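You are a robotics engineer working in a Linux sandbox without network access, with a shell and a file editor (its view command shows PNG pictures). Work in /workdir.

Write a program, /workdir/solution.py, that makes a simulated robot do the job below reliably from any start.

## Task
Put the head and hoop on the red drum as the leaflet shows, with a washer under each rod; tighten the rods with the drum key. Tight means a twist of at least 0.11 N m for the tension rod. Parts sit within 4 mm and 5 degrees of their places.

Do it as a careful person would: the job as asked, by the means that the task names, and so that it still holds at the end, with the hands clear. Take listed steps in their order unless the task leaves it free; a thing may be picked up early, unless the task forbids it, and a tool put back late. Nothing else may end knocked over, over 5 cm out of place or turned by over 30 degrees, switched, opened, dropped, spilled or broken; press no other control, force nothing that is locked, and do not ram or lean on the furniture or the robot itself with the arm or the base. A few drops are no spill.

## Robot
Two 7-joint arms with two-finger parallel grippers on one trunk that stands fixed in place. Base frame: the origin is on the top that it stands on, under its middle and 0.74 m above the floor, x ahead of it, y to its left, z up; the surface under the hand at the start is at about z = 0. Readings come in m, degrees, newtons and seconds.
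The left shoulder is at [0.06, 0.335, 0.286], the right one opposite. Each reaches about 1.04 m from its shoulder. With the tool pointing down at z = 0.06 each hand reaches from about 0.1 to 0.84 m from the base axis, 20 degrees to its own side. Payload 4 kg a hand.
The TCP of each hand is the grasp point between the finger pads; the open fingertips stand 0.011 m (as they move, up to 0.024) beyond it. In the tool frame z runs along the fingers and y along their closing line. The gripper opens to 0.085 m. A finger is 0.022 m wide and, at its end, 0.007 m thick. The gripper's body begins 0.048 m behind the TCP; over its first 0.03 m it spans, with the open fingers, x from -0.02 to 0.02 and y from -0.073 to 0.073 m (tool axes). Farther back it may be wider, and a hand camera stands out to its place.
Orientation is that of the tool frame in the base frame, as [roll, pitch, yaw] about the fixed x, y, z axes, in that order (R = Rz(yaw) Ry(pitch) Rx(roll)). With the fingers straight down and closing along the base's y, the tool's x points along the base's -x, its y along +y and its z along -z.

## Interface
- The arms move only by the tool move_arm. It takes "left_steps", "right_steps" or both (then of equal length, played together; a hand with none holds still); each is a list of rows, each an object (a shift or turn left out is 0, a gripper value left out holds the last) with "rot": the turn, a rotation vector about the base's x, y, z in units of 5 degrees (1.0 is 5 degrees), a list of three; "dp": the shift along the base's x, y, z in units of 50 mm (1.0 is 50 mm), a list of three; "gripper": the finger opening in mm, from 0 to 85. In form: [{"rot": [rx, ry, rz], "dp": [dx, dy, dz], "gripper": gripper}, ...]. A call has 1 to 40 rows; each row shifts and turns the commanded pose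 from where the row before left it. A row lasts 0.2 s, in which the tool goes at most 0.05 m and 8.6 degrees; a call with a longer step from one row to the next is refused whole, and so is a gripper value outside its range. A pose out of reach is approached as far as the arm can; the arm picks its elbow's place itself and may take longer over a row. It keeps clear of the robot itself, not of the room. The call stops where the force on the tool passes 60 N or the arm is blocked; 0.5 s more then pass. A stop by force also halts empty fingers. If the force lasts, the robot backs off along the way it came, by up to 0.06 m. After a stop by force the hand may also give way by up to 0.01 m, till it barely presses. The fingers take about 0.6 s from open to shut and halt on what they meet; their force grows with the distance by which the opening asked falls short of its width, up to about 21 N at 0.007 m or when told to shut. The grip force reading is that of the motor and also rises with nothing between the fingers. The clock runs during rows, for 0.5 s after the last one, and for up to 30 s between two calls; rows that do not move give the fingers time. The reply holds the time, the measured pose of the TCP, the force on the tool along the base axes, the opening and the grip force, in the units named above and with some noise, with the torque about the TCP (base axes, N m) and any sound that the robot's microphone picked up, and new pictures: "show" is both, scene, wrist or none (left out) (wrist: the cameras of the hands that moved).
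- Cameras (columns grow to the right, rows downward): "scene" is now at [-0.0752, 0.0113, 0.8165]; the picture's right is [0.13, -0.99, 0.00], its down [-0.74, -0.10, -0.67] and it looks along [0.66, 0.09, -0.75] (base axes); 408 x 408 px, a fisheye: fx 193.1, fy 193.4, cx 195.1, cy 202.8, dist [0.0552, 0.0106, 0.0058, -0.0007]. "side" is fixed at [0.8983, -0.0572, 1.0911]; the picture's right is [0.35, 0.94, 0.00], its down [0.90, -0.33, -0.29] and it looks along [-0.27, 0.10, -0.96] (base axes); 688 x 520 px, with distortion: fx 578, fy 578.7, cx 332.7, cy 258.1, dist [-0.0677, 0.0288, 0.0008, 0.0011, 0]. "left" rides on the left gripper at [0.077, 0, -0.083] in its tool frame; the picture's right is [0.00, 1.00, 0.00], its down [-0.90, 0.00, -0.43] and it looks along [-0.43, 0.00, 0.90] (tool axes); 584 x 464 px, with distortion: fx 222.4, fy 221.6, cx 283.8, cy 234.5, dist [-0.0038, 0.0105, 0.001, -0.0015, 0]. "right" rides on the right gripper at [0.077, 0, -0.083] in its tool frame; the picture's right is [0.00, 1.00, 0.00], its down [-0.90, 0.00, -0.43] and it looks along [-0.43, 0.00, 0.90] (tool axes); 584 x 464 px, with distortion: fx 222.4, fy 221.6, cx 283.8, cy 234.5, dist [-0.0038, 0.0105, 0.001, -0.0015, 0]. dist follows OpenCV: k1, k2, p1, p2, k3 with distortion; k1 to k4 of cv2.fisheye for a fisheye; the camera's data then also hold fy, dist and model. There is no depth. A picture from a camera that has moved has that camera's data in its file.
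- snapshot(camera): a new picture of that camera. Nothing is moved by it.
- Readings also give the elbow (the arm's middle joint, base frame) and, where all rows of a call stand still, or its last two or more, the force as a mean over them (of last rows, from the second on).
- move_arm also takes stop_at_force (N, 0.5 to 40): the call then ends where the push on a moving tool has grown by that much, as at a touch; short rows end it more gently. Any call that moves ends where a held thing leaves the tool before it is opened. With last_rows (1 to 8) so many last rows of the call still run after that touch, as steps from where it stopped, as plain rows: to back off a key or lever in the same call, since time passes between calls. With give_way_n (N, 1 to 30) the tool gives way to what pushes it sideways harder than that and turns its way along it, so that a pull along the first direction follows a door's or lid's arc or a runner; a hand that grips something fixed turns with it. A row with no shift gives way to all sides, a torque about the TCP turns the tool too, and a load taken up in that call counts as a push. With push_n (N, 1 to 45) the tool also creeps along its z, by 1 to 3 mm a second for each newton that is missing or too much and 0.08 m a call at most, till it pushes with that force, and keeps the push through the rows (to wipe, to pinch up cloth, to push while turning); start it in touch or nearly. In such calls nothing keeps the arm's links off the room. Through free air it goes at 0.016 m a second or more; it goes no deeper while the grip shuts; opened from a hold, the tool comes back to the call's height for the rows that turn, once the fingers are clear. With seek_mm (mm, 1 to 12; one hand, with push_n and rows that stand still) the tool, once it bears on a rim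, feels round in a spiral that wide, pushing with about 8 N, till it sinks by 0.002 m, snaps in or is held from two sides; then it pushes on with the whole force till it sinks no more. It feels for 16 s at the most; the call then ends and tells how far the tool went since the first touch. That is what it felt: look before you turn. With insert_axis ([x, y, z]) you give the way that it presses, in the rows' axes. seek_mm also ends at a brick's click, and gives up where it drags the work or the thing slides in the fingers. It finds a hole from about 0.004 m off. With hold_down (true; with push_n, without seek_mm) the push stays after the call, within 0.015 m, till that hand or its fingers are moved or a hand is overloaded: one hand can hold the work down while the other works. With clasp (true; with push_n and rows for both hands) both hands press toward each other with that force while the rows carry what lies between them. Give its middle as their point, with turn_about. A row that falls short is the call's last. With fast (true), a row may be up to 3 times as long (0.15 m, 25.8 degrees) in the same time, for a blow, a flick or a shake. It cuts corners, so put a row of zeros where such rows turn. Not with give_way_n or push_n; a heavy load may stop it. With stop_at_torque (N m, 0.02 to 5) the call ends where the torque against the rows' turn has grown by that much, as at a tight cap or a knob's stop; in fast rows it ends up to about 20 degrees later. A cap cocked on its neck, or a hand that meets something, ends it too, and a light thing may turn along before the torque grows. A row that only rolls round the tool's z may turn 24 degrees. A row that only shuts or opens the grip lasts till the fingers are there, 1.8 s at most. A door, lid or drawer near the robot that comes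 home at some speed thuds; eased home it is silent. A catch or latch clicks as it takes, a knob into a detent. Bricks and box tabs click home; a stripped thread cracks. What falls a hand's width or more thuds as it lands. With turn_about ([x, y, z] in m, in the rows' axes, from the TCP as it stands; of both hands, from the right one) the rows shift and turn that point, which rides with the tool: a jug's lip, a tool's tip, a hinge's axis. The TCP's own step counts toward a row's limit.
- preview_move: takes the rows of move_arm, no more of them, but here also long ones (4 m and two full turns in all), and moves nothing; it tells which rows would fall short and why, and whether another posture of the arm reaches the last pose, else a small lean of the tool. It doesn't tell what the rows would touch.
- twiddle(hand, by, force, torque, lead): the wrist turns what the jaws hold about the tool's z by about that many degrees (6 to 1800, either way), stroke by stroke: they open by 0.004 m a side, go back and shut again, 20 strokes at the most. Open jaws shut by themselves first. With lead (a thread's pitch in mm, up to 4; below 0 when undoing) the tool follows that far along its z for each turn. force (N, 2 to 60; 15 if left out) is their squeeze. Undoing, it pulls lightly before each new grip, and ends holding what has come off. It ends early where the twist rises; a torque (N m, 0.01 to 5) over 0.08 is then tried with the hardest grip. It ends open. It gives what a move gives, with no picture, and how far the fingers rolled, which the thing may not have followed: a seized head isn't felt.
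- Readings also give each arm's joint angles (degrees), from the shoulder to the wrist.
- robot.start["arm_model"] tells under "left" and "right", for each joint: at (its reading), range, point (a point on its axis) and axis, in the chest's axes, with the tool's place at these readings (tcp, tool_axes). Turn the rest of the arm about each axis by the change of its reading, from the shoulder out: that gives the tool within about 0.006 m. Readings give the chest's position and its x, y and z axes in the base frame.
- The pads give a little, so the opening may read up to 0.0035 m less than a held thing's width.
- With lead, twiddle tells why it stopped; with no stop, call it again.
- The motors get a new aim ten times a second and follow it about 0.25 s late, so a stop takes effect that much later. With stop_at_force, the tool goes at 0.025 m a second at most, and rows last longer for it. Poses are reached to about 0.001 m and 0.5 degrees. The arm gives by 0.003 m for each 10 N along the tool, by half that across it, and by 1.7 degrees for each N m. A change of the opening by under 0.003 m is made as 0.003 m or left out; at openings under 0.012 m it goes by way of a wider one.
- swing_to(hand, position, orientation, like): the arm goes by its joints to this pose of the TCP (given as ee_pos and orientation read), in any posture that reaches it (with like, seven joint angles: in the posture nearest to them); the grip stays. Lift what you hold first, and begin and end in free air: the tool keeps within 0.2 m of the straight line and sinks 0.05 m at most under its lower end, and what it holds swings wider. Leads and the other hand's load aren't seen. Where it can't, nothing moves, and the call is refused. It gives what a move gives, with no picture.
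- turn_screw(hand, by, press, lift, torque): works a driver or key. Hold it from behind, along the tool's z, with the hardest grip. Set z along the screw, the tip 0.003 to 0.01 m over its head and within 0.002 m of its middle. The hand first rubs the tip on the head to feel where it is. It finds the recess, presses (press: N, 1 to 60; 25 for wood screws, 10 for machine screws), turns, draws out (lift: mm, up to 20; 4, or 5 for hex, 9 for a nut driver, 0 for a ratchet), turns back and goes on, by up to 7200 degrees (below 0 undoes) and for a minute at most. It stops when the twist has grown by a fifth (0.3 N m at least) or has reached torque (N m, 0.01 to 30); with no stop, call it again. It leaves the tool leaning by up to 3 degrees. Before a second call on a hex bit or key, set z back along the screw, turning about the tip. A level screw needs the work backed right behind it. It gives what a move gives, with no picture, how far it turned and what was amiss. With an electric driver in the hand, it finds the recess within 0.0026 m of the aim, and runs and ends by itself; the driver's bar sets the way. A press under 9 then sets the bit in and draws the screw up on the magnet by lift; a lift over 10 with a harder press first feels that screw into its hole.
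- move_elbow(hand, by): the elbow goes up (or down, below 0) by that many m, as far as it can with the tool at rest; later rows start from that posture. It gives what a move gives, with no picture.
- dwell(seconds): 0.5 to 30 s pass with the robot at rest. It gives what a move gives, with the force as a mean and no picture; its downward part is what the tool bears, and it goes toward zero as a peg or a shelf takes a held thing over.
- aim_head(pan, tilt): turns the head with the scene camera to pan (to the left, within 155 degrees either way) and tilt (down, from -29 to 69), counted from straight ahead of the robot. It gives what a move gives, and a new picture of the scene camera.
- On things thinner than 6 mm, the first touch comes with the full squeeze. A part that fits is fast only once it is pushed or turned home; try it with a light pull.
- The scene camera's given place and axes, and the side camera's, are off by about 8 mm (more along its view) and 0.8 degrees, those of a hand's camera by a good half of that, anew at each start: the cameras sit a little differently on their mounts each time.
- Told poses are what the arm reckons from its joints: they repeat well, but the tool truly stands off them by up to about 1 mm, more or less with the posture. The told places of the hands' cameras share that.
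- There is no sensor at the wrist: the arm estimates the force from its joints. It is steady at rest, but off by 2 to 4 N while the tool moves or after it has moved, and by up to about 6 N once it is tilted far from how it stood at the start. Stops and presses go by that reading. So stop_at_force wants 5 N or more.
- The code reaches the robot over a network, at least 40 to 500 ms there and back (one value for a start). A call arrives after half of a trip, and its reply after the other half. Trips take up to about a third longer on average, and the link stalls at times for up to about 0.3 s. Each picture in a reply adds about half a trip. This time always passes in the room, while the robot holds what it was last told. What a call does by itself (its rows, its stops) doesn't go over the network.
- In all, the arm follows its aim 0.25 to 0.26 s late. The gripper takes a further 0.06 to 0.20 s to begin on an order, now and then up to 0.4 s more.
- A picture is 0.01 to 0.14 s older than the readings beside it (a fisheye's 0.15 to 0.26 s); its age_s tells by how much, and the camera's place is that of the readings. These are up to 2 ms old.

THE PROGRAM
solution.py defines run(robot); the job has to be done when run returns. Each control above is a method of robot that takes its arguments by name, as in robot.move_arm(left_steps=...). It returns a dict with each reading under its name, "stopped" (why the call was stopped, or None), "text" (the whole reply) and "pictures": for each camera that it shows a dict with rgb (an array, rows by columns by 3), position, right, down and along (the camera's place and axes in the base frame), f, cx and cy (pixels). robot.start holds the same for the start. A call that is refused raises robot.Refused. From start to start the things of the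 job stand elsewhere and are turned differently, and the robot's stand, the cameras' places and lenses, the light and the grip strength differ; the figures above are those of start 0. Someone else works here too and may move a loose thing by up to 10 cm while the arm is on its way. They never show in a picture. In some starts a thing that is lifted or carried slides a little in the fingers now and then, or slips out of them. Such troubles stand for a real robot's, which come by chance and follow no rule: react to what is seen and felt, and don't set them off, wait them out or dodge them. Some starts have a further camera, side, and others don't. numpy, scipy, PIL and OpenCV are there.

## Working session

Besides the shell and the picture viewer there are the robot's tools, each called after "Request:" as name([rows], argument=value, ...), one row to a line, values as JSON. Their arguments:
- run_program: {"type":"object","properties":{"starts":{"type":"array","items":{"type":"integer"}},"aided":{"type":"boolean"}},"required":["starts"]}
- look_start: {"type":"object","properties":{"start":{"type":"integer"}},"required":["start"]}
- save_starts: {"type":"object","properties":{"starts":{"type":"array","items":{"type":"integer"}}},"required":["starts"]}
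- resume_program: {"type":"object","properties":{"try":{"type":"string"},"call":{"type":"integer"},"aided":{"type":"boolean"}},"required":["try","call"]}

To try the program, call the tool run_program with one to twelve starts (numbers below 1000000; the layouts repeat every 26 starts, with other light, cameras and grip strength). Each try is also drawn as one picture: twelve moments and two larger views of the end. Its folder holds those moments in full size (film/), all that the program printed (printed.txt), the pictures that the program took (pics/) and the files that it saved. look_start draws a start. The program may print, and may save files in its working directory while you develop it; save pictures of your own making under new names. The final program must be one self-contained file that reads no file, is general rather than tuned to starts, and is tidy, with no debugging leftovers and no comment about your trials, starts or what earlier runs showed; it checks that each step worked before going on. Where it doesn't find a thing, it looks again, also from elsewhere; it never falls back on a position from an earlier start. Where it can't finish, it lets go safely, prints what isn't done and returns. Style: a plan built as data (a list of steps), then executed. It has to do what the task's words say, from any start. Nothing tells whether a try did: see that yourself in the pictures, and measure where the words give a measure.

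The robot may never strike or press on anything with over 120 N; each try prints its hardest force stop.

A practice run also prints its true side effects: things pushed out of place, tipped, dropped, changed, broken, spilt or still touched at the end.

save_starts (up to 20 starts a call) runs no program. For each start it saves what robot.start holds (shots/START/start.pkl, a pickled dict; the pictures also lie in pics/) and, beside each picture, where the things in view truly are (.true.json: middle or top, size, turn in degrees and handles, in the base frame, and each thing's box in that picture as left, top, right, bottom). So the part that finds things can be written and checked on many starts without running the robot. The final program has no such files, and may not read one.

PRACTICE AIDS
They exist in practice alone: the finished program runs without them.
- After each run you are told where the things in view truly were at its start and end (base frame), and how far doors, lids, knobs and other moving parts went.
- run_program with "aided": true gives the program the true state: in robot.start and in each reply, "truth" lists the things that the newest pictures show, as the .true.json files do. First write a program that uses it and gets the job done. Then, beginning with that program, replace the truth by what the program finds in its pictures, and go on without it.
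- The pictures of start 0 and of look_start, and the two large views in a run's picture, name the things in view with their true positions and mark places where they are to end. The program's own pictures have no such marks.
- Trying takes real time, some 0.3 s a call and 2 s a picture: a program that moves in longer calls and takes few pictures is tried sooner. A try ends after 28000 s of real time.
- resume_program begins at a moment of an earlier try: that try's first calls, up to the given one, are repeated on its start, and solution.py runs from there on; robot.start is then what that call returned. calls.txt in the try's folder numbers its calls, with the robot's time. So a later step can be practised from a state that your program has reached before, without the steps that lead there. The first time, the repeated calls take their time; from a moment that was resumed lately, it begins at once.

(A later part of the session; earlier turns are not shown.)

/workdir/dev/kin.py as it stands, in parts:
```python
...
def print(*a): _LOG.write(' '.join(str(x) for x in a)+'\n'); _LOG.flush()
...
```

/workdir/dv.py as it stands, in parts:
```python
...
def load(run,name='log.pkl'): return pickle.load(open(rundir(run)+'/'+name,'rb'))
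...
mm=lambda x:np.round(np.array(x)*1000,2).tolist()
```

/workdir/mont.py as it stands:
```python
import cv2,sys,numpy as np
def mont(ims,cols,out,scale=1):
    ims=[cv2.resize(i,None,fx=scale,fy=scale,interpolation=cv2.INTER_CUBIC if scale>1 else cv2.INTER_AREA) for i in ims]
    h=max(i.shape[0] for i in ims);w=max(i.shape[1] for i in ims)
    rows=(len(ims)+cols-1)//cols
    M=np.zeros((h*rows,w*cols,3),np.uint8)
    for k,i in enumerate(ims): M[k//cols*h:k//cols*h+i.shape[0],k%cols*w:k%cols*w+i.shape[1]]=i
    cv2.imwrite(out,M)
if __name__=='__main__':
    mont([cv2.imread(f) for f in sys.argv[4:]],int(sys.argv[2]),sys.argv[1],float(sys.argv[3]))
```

View /workdir/v/a.png

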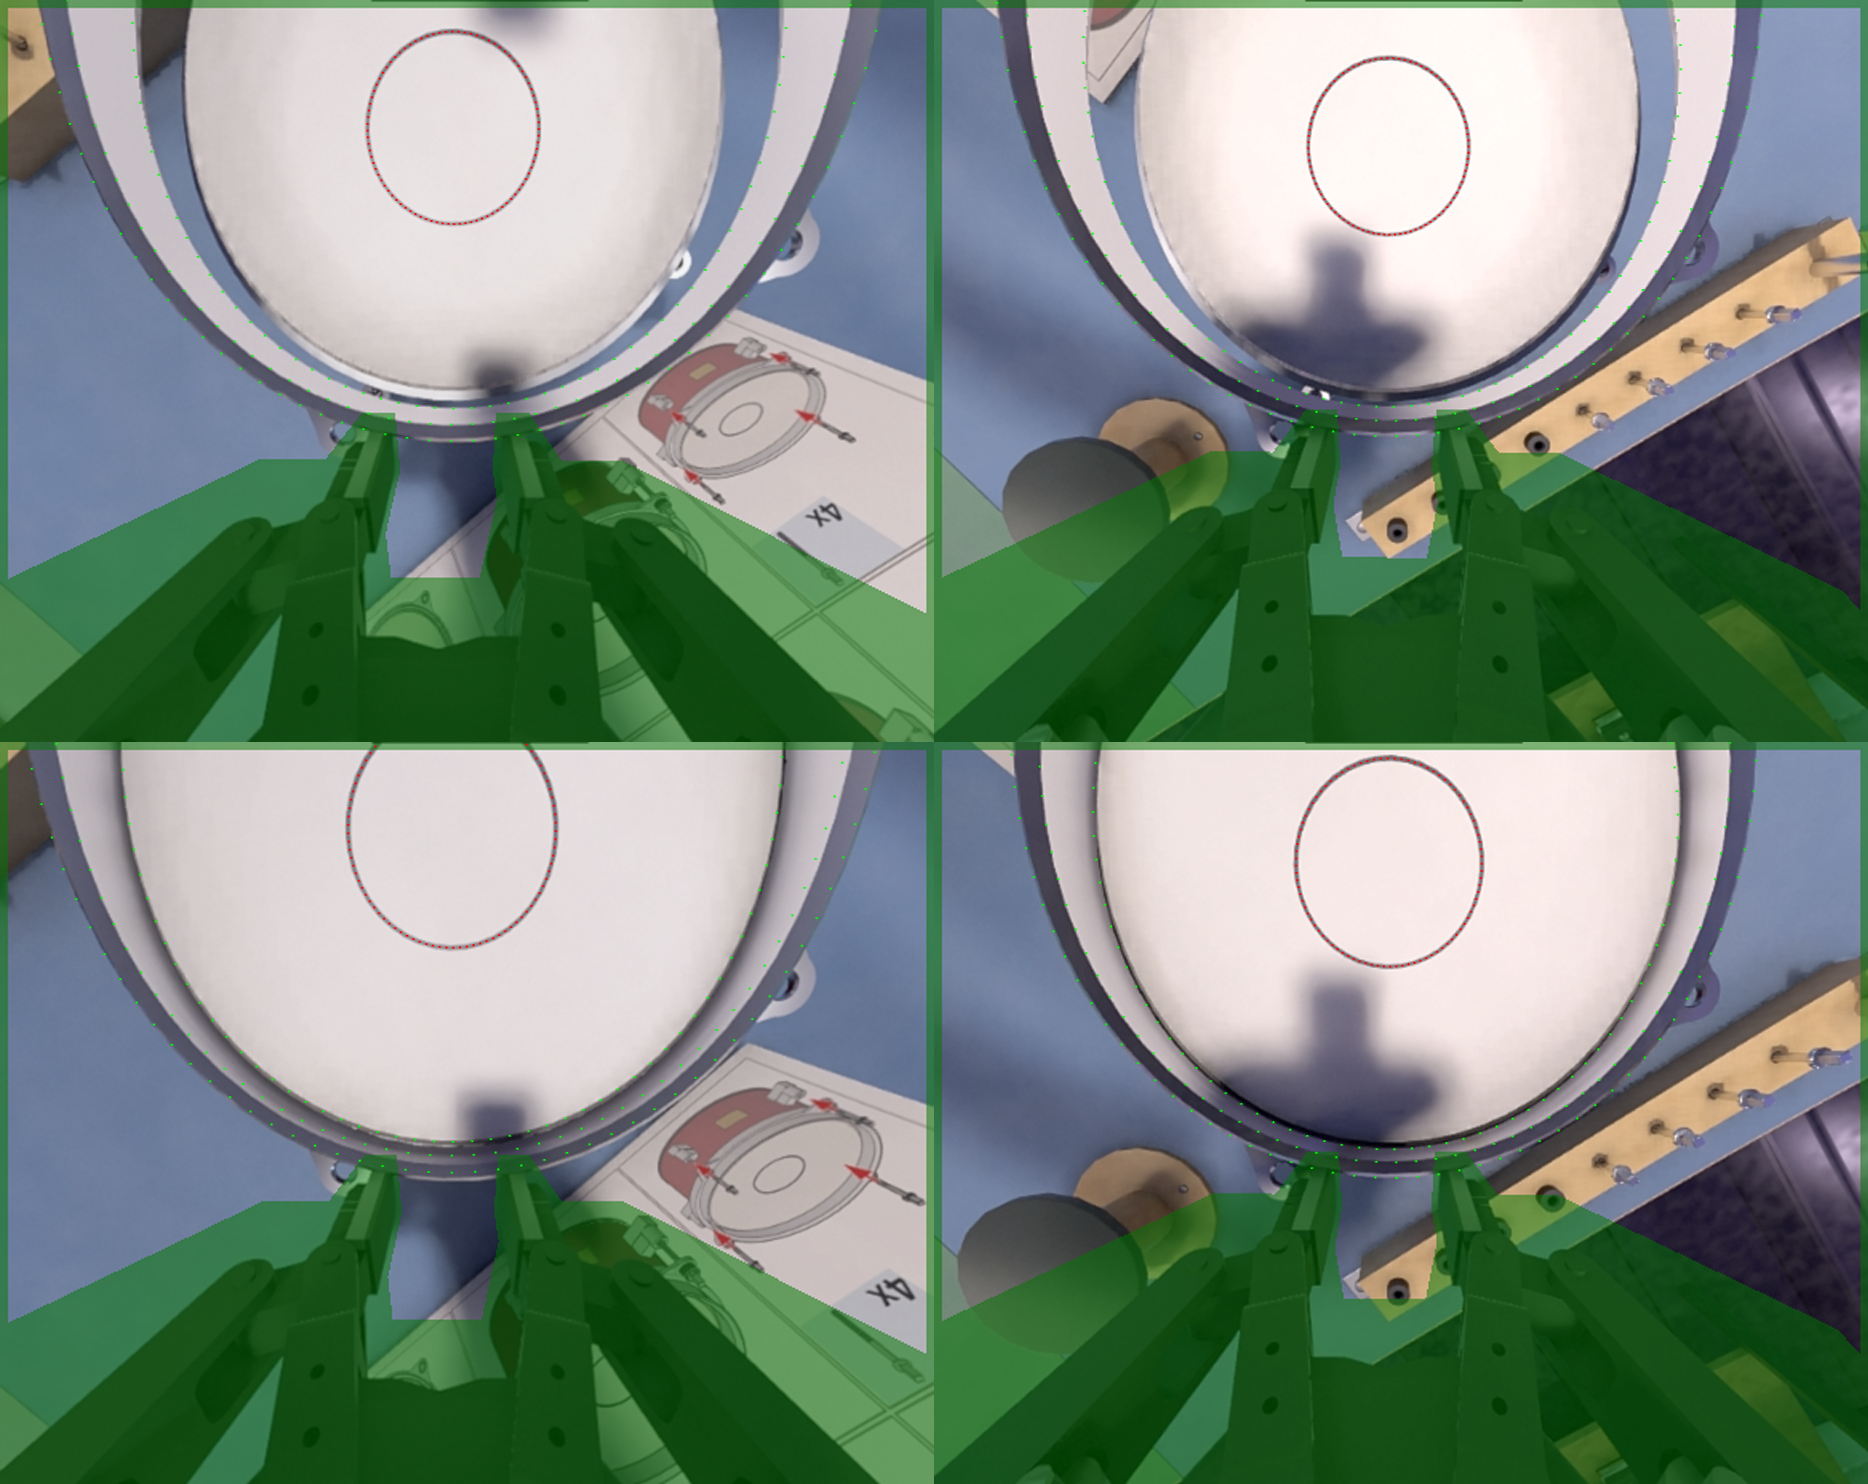

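```bash
cd /workdir; python3 - <<'E'
from dv import *
for s in range(26):
    st=pickle.load(open(f'shots/{s}/start.pkl','rb'))
    p=st['pictures']['right']; R=Rotation.from_euler('xyz',st['right_orientation'],degrees=True).as_matrix()
    print(s,p['rgb'].shape,p['f'],p['cx'],p['cy'],p['dist'],p['model'],mm((p['position']-st['right_ee_pos'])@R),(p['along']@R).round(3),st['pictures']['left']['f'],round(p['rgb'].mean()),st['arm_model']['right']['point'][1])
mont([pickle.load(open(f'shots/{s}/start.pkl','rb'))['pictures']['right']['rgb'][...,::-1] for s in (1,2,3,5,7,10,12,15,18,20,22,23)],4,'v/a.png',.7)
E
```

```text
0 (464, 584, 3) 222.4 283.8 234.5 [-0.0038  0.0105  0.001  -0.0015  0.    ] radial [77.05, -0.1, -83.33] [-0.43   0.002  0.903] 222.4 101 [0.058, -0.335, 0.0]
1 (464, 584, 3) 222.4 283.8 234.5 [-0.0038  0.0105  0.001  -0.0015  0.    ] radial [76.9, 0.33, -83.3] [-0.432 -0.     0.902] 222.4 84 [0.0615, -0.3352, 0.0]
2 (464, 584, 3) 222.4 283.8 234.5 [-0.0038  0.0105  0.001  -0.0015  0.    ] radial [76.5, -0.47, -83.6] [-0.431 -0.001  0.902] 222.4 102 [0.0602, -0.3354, 0.0]
3 (464, 584, 3) 222.4 283.8 234.5 [-0.0038  0.0105  0.001  -0.0015  0.    ] radial [77.1, 0.03, -83.6] [-0.43  -0.002  0.903] 222.4 89 [0.0622, -0.3349, 0.0]
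4 (464, 584, 3) 222.4 283.8 234.5 [-0.0038  0.0105  0.001  -0.0015  0.    ] radial [77.2, 0.1, -83.2] [-0.431  0.001  0.902] 222.4 81 [0.0594, -0.3353, 0.0]
5 (464, 584, 3) 222.4 283.8 234.5 [-0.0038  0.0105  0.001  -0.0015  0.    ] radial [76.6, 0.03, -83.3] [-0.43  -0.001  0.903] 222.4 98 [0.06, -0.3354, 0.0]
6 (464, 584, 3) 222.4 283.8 234.5 [-0.0038  0.0105  0.001  -0.0015  0.    ] radial [77.0, -0.2, -83.3] [-0.429  0.     0.903] 222.4 100 [0.06, -0.3354, 0.0]
7 (464, 584, 3) 222.4 283.8 234.5 [-0.0038  0.0105  0.001  -0.0015  0.    ] radial [77.0, -0.05, -83.4] [-0.43  -0.     0.903] 222.4 94 [0.0582, -0.3351, 0.0]
8 (464, 584, 3) 222.4 283.8 234.5 [-0.0038  0.0105  0.001  -0.0015  0.    ] radial [77.05, -0.0, -83.23] [-0.431 -0.     0.902] 222.4 97 [0.0582, -0.3351, 0.0]
9 (464, 584, 3) 222.4 283.8 234.5 [-0.0038  0.0105  0.001  -0.0015  0.    ] radial [76.9, -0.25, -83.5] [-0.431  0.     0.902] 222.4 106 [0.0598, -0.3354, 0.0]
10 (464, 584, 3) 222.4 283.8 234.5 [-0.0038  0.0105  0.001  -0.0015  0.    ] radial [76.6, -0.3, -83.6] [-0.43   0.     0.903] 222.4 94 [0.06, -0.3354, 0.0]
11 (464, 584, 3) 222.4 283.8 234.5 [-0.0038  0.0105  0.001  -0.0015  0.    ] radial [76.65, -0.1, -83.37] [-0.43  -0.001  0.903] 222.4 87 [0.06, -0.3354, 0.0]
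12 (464, 584, 3) 222.4 283.8 234.5 [-0.0038  0.0105  0.001  -0.0015  0.    ] radial [76.5, 0.05, -83.6] [-0.431 -0.001  0.902] 222.4 80 [0.0585, -0.3352, 0.0]
13 (464, 584, 3) 222.4 283.8 234.5 [-0.0038  0.0105  0.001  -0.0015  0.    ] radial [76.76, 0.0, -83.13] [-0.429 -0.     0.903] 222.4 86 [0.0594, -0.3353, 0.0]
14 (464, 584, 3) 222.4 283.8 234.5 [-0.0038  0.0105  0.001  -0.0015  0.    ] radial [78.8, -0.19, -82.5] [-0.429 -0.001  0.903] 222.4 92 [0.0601, -0.3354, 0.0]
15 (464, 584, 3) 222.4 283.8 234.5 [-0.0038  0.0105  0.001  -0.0015  0.    ] radial [76.85, 0.0, -83.53] [-0.431  0.001  0.903] 222.4 86 [0.0585, -0.3352, 0.0]
16 (464, 584, 3) 222.4 283.8 234.5 [-0.0038  0.0105  0.001  -0.0015  0.    ] radial [76.9, 0.03, -83.5] [-0.431  0.002  0.903] 222.4 125 [0.06, -0.3354, 0.0]
17 (464, 584, 3) 222.4 283.8 234.5 [-0.0038  0.0105  0.001  -0.0015  0.    ] radial [76.5, 0.23, -83.6] [-0.431 -0.001  0.902] 222.4 82 [0.0602, -0.3354, 0.0]
18 (464, 584, 3) 222.4 283.8 234.5 [-0.0038  0.0105  0.001  -0.0015  0.    ] radial [77.2, -0.2, -83.2] [-0.43   0.001  0.903] 222.4 105 [0.0599, -0.3354, 0.0]
19 (464, 584, 3) 222.4 283.8 234.5 [-0.0038  0.0105  0.001  -0.0015  0.    ] radial [76.91, 0.08, -83.57] [-0.43   0.001  0.903] 222.4 83 [0.0597, -0.3354, 0.0]
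20 (464, 584, 3) 222.4 283.8 234.5 [-0.0038  0.0105  0.001  -0.0015  0.    ] radial [77.05, 0.13, -83.33] [-0.431 -0.001  0.902] 222.4 95 [0.0604, -0.3354, 0.0]
21 (464, 584, 3) 222.4 283.8 234.5 [-0.0038  0.0105  0.001  -0.0015  0.    ] radial [76.55, -0.2, -83.33] [-0.429 -0.     0.903] 222.4 88 [0.0584, -0.3351, 0.0]
22 (464, 584, 3) 222.4 283.8 234.5 [-0.0038  0.0105  0.001  -0.0015  0.    ] radial [76.7, -0.0, -83.4] [-0.432  0.001  0.902] 222.4 111 [0.0604, -0.3354, 0.0]
23 (464, 584, 3) 222.4 283.8 234.5 [-0.0038  0.0105  0.001  -0.0015  0.    ] radial [76.5, 0.1, -83.4] [-0.429  0.     0.903] 222.4 91 [0.0607, -0.3353, 0.0]
24 (464, 584, 3) 222.4 283.8 234.5 [-0.0038  0.0105  0.001  -0.0015  0.    ] radial [77.0, -0.4, -83.6] [-0.432  0.     0.902] 222.4 99 [0.0611, -0.3353, 0.0]
25 (464, 584, 3) 222.4 283.8 234.5 [-0.0038  0.0105  0.001  -0.0015  0.    ] radial [77.0, 0.2, -83.2] [-0.431 -0.001  0.902] 222.4 86 [0.0599, -0.3354, 0.0]
```

View /workdir/v/a.png

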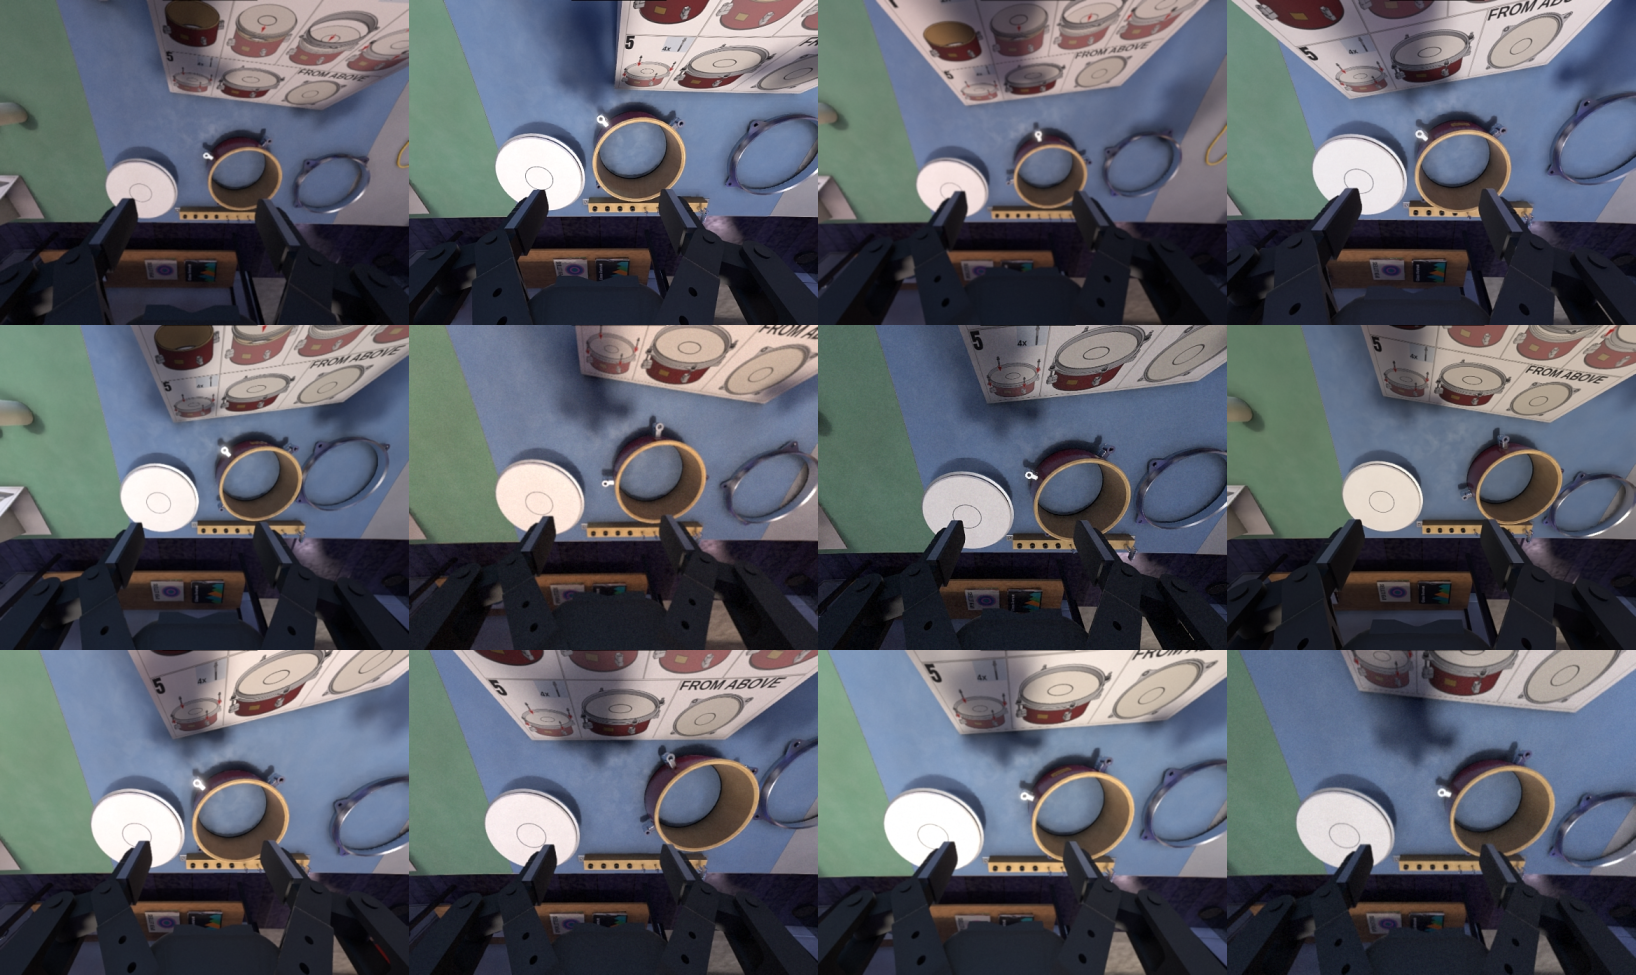

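```bash
cd /workdir; ls -la . src dev runs; cat src/a_base.py
```

```text
.:
total 92
drwxr-xr-x  9 agent agent  4096 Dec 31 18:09 .
drwxr-xr-x 22 root  root   4096 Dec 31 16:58 ..
-rw-r--r--  1 agent agent  2029 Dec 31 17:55 bundle.py
-rw-r--r--  1 agent agent   288 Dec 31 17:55 cal0.npy
-rw-r--r--  1 agent agent  1575 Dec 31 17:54 cal1.py
-rw-r--r--  1 agent agent  1644 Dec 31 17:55 cal2.py
-rw-r--r--  1 agent agent   287 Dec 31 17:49 crop.py
drwxr-xr-x  2 agent agent  4096 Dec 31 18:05 dev
-rw-r--r--  1 agent agent  1487 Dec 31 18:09 dv.py
-rw-r--r--  1 agent agent   562 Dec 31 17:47 mont.py
drwxr-xr-x  2 agent agent  4096 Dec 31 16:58 pics
-rw-r--r--  1 agent agent  1736 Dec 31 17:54 prof.py
drwxr-xr-x 11 agent agent  4096 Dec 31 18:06 runs
drwxr-xr-x 28 agent agent  4096 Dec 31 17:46 shots
-rw-r--r--  1 agent agent 10097 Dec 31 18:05 solution.py
drwxr-xr-x  2 agent agent  4096 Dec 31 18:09 src
drwxr-xr-x  3 agent agent  4096 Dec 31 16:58 start0
-rw-r--r--  1 agent agent   910 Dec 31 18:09 t1.py
-rw-r--r--  1 agent agent   801 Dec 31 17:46 truth.py
drwxr-xr-x  2 agent agent  4096 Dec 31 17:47 v
-rw-r--r--  1 agent agent  1870 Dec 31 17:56 vis.py

dev:
total 52
drwxr-xr-x 2 agent agent 4096 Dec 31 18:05 .
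drwxr-xr-x 9 agent agent 4096 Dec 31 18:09 ..
-rw-r--r-- 1 agent agent 1181 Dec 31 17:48 e1.py
-rw-r--r-- 1 agent agent 2344 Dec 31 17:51 e2.py
-rw-r--r-- 1 agent agent 1996 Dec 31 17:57 e3.py
-rw-r--r-- 1 agent agent 1893 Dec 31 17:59 e4.py
-rw-r--r-- 1 agent agent  663 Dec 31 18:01 e5.py
-rw-r--r-- 1 agent agent  617 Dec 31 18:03 e6.py
-rw-r--r-- 1 agent agent 1116 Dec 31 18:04 e7.py
-rw-r--r-- 1 agent agent  877 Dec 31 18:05 e8.py
-rw-r--r-- 1 agent agent 6655 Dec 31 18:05 kin.py
-rw-r--r-- 1 agent agent 2565 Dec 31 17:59 lib0.py

runs:
total 44
drwxr-xr-x 11 agent agent 4096 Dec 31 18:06 .
drwxr-xr-x  9 agent agent 4096 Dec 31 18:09 ..
drwxr-xr-x  3 agent agent 4096 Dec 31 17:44 002_start1
drwxr-xr-x  4 agent agent 4096 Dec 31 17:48 004_start0
drwxr-xr-x  4 agent agent 4096 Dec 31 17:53 005_start0
drwxr-xr-x  4 agent agent 4096 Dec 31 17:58 006_start0
drwxr-xr-x  4 agent agent 4096 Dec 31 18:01 007_start0
drwxr-xr-x  4 agent agent 4096 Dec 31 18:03 008_start0
drwxr-xr-x  4 agent agent 4096 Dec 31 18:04 009_start0
drwxr-xr-x  4 agent agent 4096 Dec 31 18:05 010_start0
drwxr-xr-x  4 agent agent 4096 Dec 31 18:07 011_start0

src:
total 20
drwxr-xr-x 2 agent agent 4096 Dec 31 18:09 .
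drwxr-xr-x 9 agent agent 4096 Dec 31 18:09 ..
-rw-r--r-- 1 agent agent 3353 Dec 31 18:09 a_base.py
-rw-r--r-- 1 agent agent 7358 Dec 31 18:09 b_view.py
"""Assemble the red drum: head, hoop, four washers, four rods, then tighten with the key.

Lengths are in metres and angles in degrees, in the robot's base frame. Everything is
found with the two hand cameras, by fitting outlines of the parts to the pictures.
"""
from dataclasses import dataclass, field

import cv2
import numpy as np
from scipy.ndimage import gaussian_filter1d
from scipy.optimize import least_squares, minimize
from scipy.spatial.transform import Rotation

HANDS = ("left", "right")
UP = np.array([0.0, 0.0, 1.0])
CAMERA_AT = np.array([0.077, 0.0, -0.083])
FINGER_HALF = 0.011

# Shapes of the parts. A (radius, height) pair is a circular edge, measured from the part's foot.
SHELL_RIM = ((0.1000, 0.0965), (0.0918, 0.0965))
SHELL_RADIUS, SHELL_TOP = 0.100, 0.100
LUG_CIRCLE, LUG_TOP, LUG_RADIUS = 0.123, 0.065, 0.0077
HEAD_RING, HEAD_TALL, HEAD_RADIUS = 0.0327, 0.0175, 0.1085
HEAD_ON_STAND, SEAT = 0.060, 0.084
HOOP_LIP = (0.1092, 0.0283)
HOOP_INNER_TOP, HOOP_INNER_FOOT = (0.1040, 0.0262), (0.1040, 0.0080)
EAR_TOP, EAR_HOLE, EAR_ROUND = 0.0110, 0.0050, 0.0100
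RACK_TOP, RACK_HALF, RACK_PITCH, KEY_SLOT = 0.030, 0.015, 0.038, 0.315
WASHER_RADIUS, WASHER_TALL, WASHER_BORE, SLEEVE = 0.0072, 0.008, 0.0030, 0.003
ROD_LONG, ROD_HEAD, ROD_SQUARE, ROD_COLLAR = 0.060, 0.012, 0.0054, 0.0055
KEY_TALL, KEY_WING, KEY_THICK = 0.040, 0.046, 0.0055


class Trouble(Exception):
    """A step did not come out as it should."""


# ---------------------------------------------------------------- geometry

def heading(angle):
    """Level unit vector(s) at this angle from the base's x."""
    a = np.radians(angle)
    return np.stack([np.cos(a), np.sin(a), np.zeros_like(a)], -1)


def bearing(vector):
    return float(np.degrees(np.arctan2(vector[1], vector[0])))


def wrap(angle, period=360.0):
    return (angle + period / 2) % period - period / 2


def norm(vector):
    return float(np.linalg.norm(vector))


def level(point, z=0.0):
    return np.array([point[0], point[1], z])


def turn(rotvec):
    return Rotation.from_rotvec(rotvec, degrees=True).as_matrix()


def rotvec(matrix):
    return Rotation.from_matrix(matrix).as_rotvec(degrees=True)


def tool_axes(camera_side, lean=0.0, toward=0.0):
    """Fingers down, the camera on the side `camera_side`, the wrist leaning `toward` a heading."""
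    return turn(lean * heading(toward + 90)) @ turn(camera_side * UP) @ np.diag([1.0, -1.0, -1.0])


def fingertip(opening):
    """How far the fingertips stand beyond the TCP at this opening."""
    return 0.011 + 0.95 * (np.sqrt(0.05715 ** 2 - (opening / 2 - 0.0049) ** 2) - 0.043)


# An outline is an array of rows (x, y, z, tx, ty, tz): points on edges, with their tangents.

def arc(radius, z, count=90, start=0.0, end=360.0, centre=(0.0, 0.0)):
    angles = start + (end - start) * (np.arange(count) + 0.5) / count
    return np.hstack([level(centre, z) + radius * heading(angles), heading(angles + 90)])


def segment(a, b, count=8):
    a, b = np.array(a, float), np.array(b, float)
    points = a + np.outer((np.arange(count) + 0.5) / count, b - a)
    return np.hstack([points, np.tile((b - a) / norm(b - a), (count, 1))])


def placed(outline, origin, yaw=0.0, tilt=(0.0, 0.0)):
    axes = turn([tilt[0], tilt[1], 0.0]) @ turn(yaw * UP)
    return np.hstack([outline[:, :3] @ axes.T + origin, outline[:, 3:] @ axes.T])
```

```bash
cd /workdir; cat src/b_view.py; cat dv.py; cat t1.py
```

```text
# ---------------------------------------------------------------- pictures

def sample(image, pixels):
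    flat = pixels.reshape(-1, 2).astype(np.float32)
    padded = np.resize(flat, (-(-len(flat) // 512), 512, 2))
    values = cv2.remap(image, padded, None, cv2.INTER_LINEAR, borderMode=cv2.BORDER_REPLICATE)
    return values.reshape(-1, *image.shape[2:])[:len(flat)].reshape(pixels.shape[:-1] + image.shape[2:])


class View:
    """A hand camera's picture with the place it was taken from."""

    def __init__(self, picture, tcp, axes, opening, mount):
        self.picture, self.tcp, self.axes, self.opening = picture, tcp, axes, opening
        self.rgb = picture["rgb"].astype(np.float32)
        self.log = np.log(self.rgb + 15)
        told = np.array([picture["right"], picture["down"], picture["along"]], float).T
        self.told = np.array(picture["position"], float), Rotation.from_matrix(told).as_matrix()
        self.tensors = {}
        self.remount(mount)
        self.open_sight = self.outside_gripper()

    def remount(self, mount):
        """Correct the told camera pose by a shift and a turn (rad) in the camera's axes."""
        place, axes = self.told
        self.eye = place + axes @ mount[:3]
        self.frame = axes @ Rotation.from_rotvec(mount[3:]).as_matrix()

    def project(self, points):
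        c = (points - self.eye) @ self.frame
        depth = np.maximum(c[..., 2], 1e-3)
        x, y = np.clip(c[..., 0] / depth, -3, 3), np.clip(c[..., 1] / depth, -3, 3)
        k1, k2, p1, p2, k3 = self.picture["dist"]
        r2 = x * x + y * y
        flat = np.minimum(r2, 3.2)
        gain = 1 + flat * (k1 + flat * (k2 + flat * k3))
        u = x * gain + 2 * p1 * x * y + p2 * (r2 + 2 * x * x)
        v = y * gain + p1 * (r2 + 2 * y * y) + 2 * p2 * x * y
        p = self.picture
        return np.stack([p["f"] * u + p["cx"], p["fy"] * v + p["cy"]], -1)

    def outside_gripper(self):
        """Mask of the pixels that the hand's own gripper leaves free."""
        half, tip = self.opening / 2, fingertip(self.opening)
        finger = [(0.0125, half - 0.001, tip + 0.001), (0.0125, half + 0.009, tip + 0.001),
                  (0.0135, half - 0.001, tip - 0.04), (0.0135, half + 0.014, tip - 0.03)]
        links = [(0.021, half - 0.003, tip - 0.036), (0.021, half + 0.026, tip - 0.036),
                 (0.021, 0.078, -0.05), (0.021, 0.0, -0.075), (0.021, 0.07, -0.075)]
        palm = [(0.022, -0.04, -0.046), (0.022, 0.04, -0.046), (0.04, -0.04, -0.08), (0.04, 0.04, -0.08)]
        mask = np.zeros(self.rgb.shape[:2], np.uint8)
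        mask[4:-4, 4:-4] = 1
        for corners in (finger, links, palm):
            for side in (1, -1):
                body = np.array([(x * s, y * side, z) for x, y, z in corners for s in (1, -1)])
                pixels = self.project(self.tcp + body @ self.axes.T).astype(np.int32)
                cv2.fillConvexPoly(mask, cv2.convexHull(pixels), 0)
        return cv2.erode(mask, np.ones((3, 3), np.uint8)).astype(np.float32)

    def sees(self, points):
        return sample(self.open_sight, self.project(points)) > 0.99

    def trace(self, outline):
        """Pixels of an outline and its unit normals in the picture."""
        pixels = self.project(outline[..., :3])
        along = self.project(outline[..., :3] + 2e-4 * outline[..., 3:]) - pixels
        along /= np.linalg.norm(along, axis=-1, keepdims=True) + 1e-12
        return pixels, np.stack([along[..., 1], -along[..., 0]], -1)

    def tensor(self, blur):
        """Colour structure tensor, scaled so that faint and strong edges count nearly alike."""
        if blur not in self.tensors:
            smooth = cv2.GaussianBlur(self.log, (0, 0), blur)
            gx, gy = (cv2.Scharr(smooth, -1, *d) * (blur + 0.7) / 32 for d in ((1, 0), (0, 1)))
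            parts = np.dstack([(gx * gx).sum(2), (gx * gy).sum(2), (gy * gy).sum(2)])
            size = np.sqrt(parts[..., 0] + parts[..., 2])
            floor = 0.04 + 0.6 * cv2.dilate(size, np.ones((3, 3), np.uint8))
            self.tensors[blur] = parts / ((size + 1e-4) * floor)[..., None] * self.open_sight[..., None]
        return self.tensors[blur]

    def edges(self, outline, blur=0.7):
        """For each outline point, about 1 on an edge that runs its way, and 0 on average elsewhere."""
        pixels, n = self.trace(outline)
        t = sample(self.tensor(blur), pixels)
        across = t[..., 0] * n[..., 0] ** 2 + 2 * t[..., 1] * n[..., 0] * n[..., 1] + t[..., 2] * n[..., 1] ** 2
        whole = t[..., 0] + t[..., 2]
        return across * (across / (whole + 1e-6)) ** 2 - 0.31 * whole

    def colours(self, points):
        return sample(self.rgb, self.project(points))

    def dark_line(self, outline, reach):
        """Where a thin dark line crosses the outline's normals, within `reach` pixels."""
        pixels, normals = self.trace(outline)
        steps = np.arange(-reach, reach + 0.01, 0.25)
        across = sample(self.log.mean(2), pixels[:, None] + normals[:, None] * steps[:, None])
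        ridge = gaussian_filter1d(across, 3.5, axis=1, order=2, mode="nearest")
        rows, best = np.arange(len(ridge)), ridge[:, 2:-2].argmax(1) + 2
        a, b, c = (ridge[rows, best + k] for k in (-1, 0, 1))
        offset = steps[best] + 0.125 * (a - c) / np.minimum(a - 2 * b + c, -1e-9)
        good = self.sees(outline[:, :3]) & (abs(offset) < reach - 0.6) & (b > 8e-4)
        return pixels + normals * offset[:, None], normals, good


def agreement(views, outline_in, blur=0.7):
    """Mean edge response of `outline_in(view)` over the points that the views see."""
    total, count = 0.0, 0
    for view in views:
        outline = outline_in(view)
        total += view.edges(outline, blur).sum()
        count += view.sees(outline[:, :3]).sum()
    return total / max(count, 1)


def fit(views, model, guess, steps, blurs=(1.5, 0.7)):
    """Move `guess` so that the outlines `model(values, view)` lie on edges; also give the match."""
    values, steps = np.array(guess, float), np.array(steps, float)
    for blur in blurs:
        def cost(change):
            moved = values + change * steps
            return -sum(view.edges(model(moved, view), blur).sum() for view in views)
        simplex = np.vstack([np.zeros(len(values)), np.eye(len(values)) * blur])
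        found = minimize(cost, simplex[0], method="Nelder-Mead",
                         options={"initial_simplex": simplex, "xatol": 0.03, "fatol": 0.02, "maxfev": 500})
        values = values + found.x * steps
    return values, agreement(views, lambda view: model(values, view))


def grid(centre, reach, step, z=0.0):
    """Level grid of points within `reach` (one value, or one each for x and y) of a centre."""
    rx, ry = np.broadcast_to(reach, 2)
    xs, ys = (np.arange(-round(r / step), round(r / step) + 1) * step for r in (rx, ry))
    return level(centre, z) + np.stack(np.meshgrid(xs, ys, [0.0], indexing="ij"), -1).reshape(-1, 3)


def search(views, outline, origins, blur):
    """The origin at which an outline meets the most edges."""
    shifts = np.hstack([origins, np.zeros_like(origins)])
    scores = np.concatenate([sum(view.edges(outline + part[:, None], blur).sum(1) for view in views)
                             for part in np.array_split(shifts, -(-len(shifts) // 500))])
    return origins[scores.argmax()]
# offline helpers
import glob,pickle,numpy as np,cv2
from mont import mont
for f in sorted(glob.glob('/workdir/src/[a-y]_*.py')): exec(compile(open(f).read(),f,'exec'))
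def rundir(run): return sorted(glob.glob(f'/workdir/runs/{run}*'))[0]
def load(run,name='log.pkl'): return pickle.load(open(rundir(run)+'/'+name,'rb'))
def mkview(l,mount):
    h=l['cam']; s=l['state']
    return View(l['pic'],np.array(s[h+'_ee_pos']),Rotation.from_euler('xyz',s[h+'_orientation'],degrees=True).as_matrix(),s[h+'_grip_width'],mount[h] if isinstance(mount,dict) else mount)
_x=np.load('/workdir/cal0.npy'); M0={'right':_x[:6],'left':_x[6:12]}
def draw(v,outlines=(),S=2,box=None,mask=False,gamma=.8):
    im=(255*(v.rgb[...,::-1]/255)**gamma).astype(np.uint8)
    if mask: im[v.open_sight<.5]=im[v.open_sight<.5]//2+np.array([0,60,0],np.uint8)
    x0,y0,x1,y1=box or (0,0,im.shape[1],im.shape[0])
    im=cv2.copyMakeBorder(im,200,200,200,200,cv2.BORDER_CONSTANT)[y0+200:y1+200,x0+200:x1+200]
    im=cv2.resize(im,None,fx=S,fy=S,interpolation=cv2.INTER_CUBIC)
    for k,o in enumerate(outlines):
        for u in v.project(o[:,:3]): cv2.circle(im,tuple(np.round(((u-[x0,y0]+.5)*S-.5)*16).astype(int).tolist()),16 if S>2.5 else 8,[(0,255,0),(0,0,255),(0,255,255),(255,255,0)][k%4],-1,cv2.LINE_AA,4)
    return im
def around(v,p,r): u=np.clip(v.project(np.array(p,float)),0,[583,463]).astype(int); return (int(u[0]-r),int(u[1]-r),int(u[0]+r),int(u[1]+r))
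mm=lambda x:np.round(np.array(x)*1000,2).tolist()
from dv import *
import time
L=load('011'); V=[mkview(l,M0) for l in L]
ring=arc(HEAD_RING,0)
def fitring(views,c):
    c=np.array(c)
    for w in (5,2.5):
        E=[v.dark_line(placed(ring,c),w) for v in views]
        f=lambda c:np.concatenate([((v.project(ring[:,:3]+c)-e)*n).sum(1)[ok] for v,(e,n,ok) in zip(views,E)])
        c=least_squares(f,c,loss='soft_l1',f_scale=.3,x_scale=1e-3).x
    return c,np.median(abs(f(c))),len(f(c))
HO=np.vstack([arc(*HOOP_LIP),arc(*HOOP_INNER_TOP),arc(*HOOP_INNER_FOOT)])
ims=[]
for i,z in ((0,.111),(1,.111),(2,.088),(3,.088)):
    v=V[i]; c,e,n=fitring([v],[.511,-.051,.1015]); t=time.time()
    x,s=fit([v],lambda x,v:placed(HO,x[:3],0,x[3:]),[.51,-.049,z,0,0],[.001,.001,.001,.5,.5],(3,1.5,.7))
    print(mm(c),e,n,'hoop',mm(x[:3]),x[3:].round(2),s,time.time()-t)
    ims.append(draw(v,[placed(HO,x[:3],0,x[3:]),placed(ring,c)],1.6,mask=True))
mont(ims,2,'v/a.png')
```

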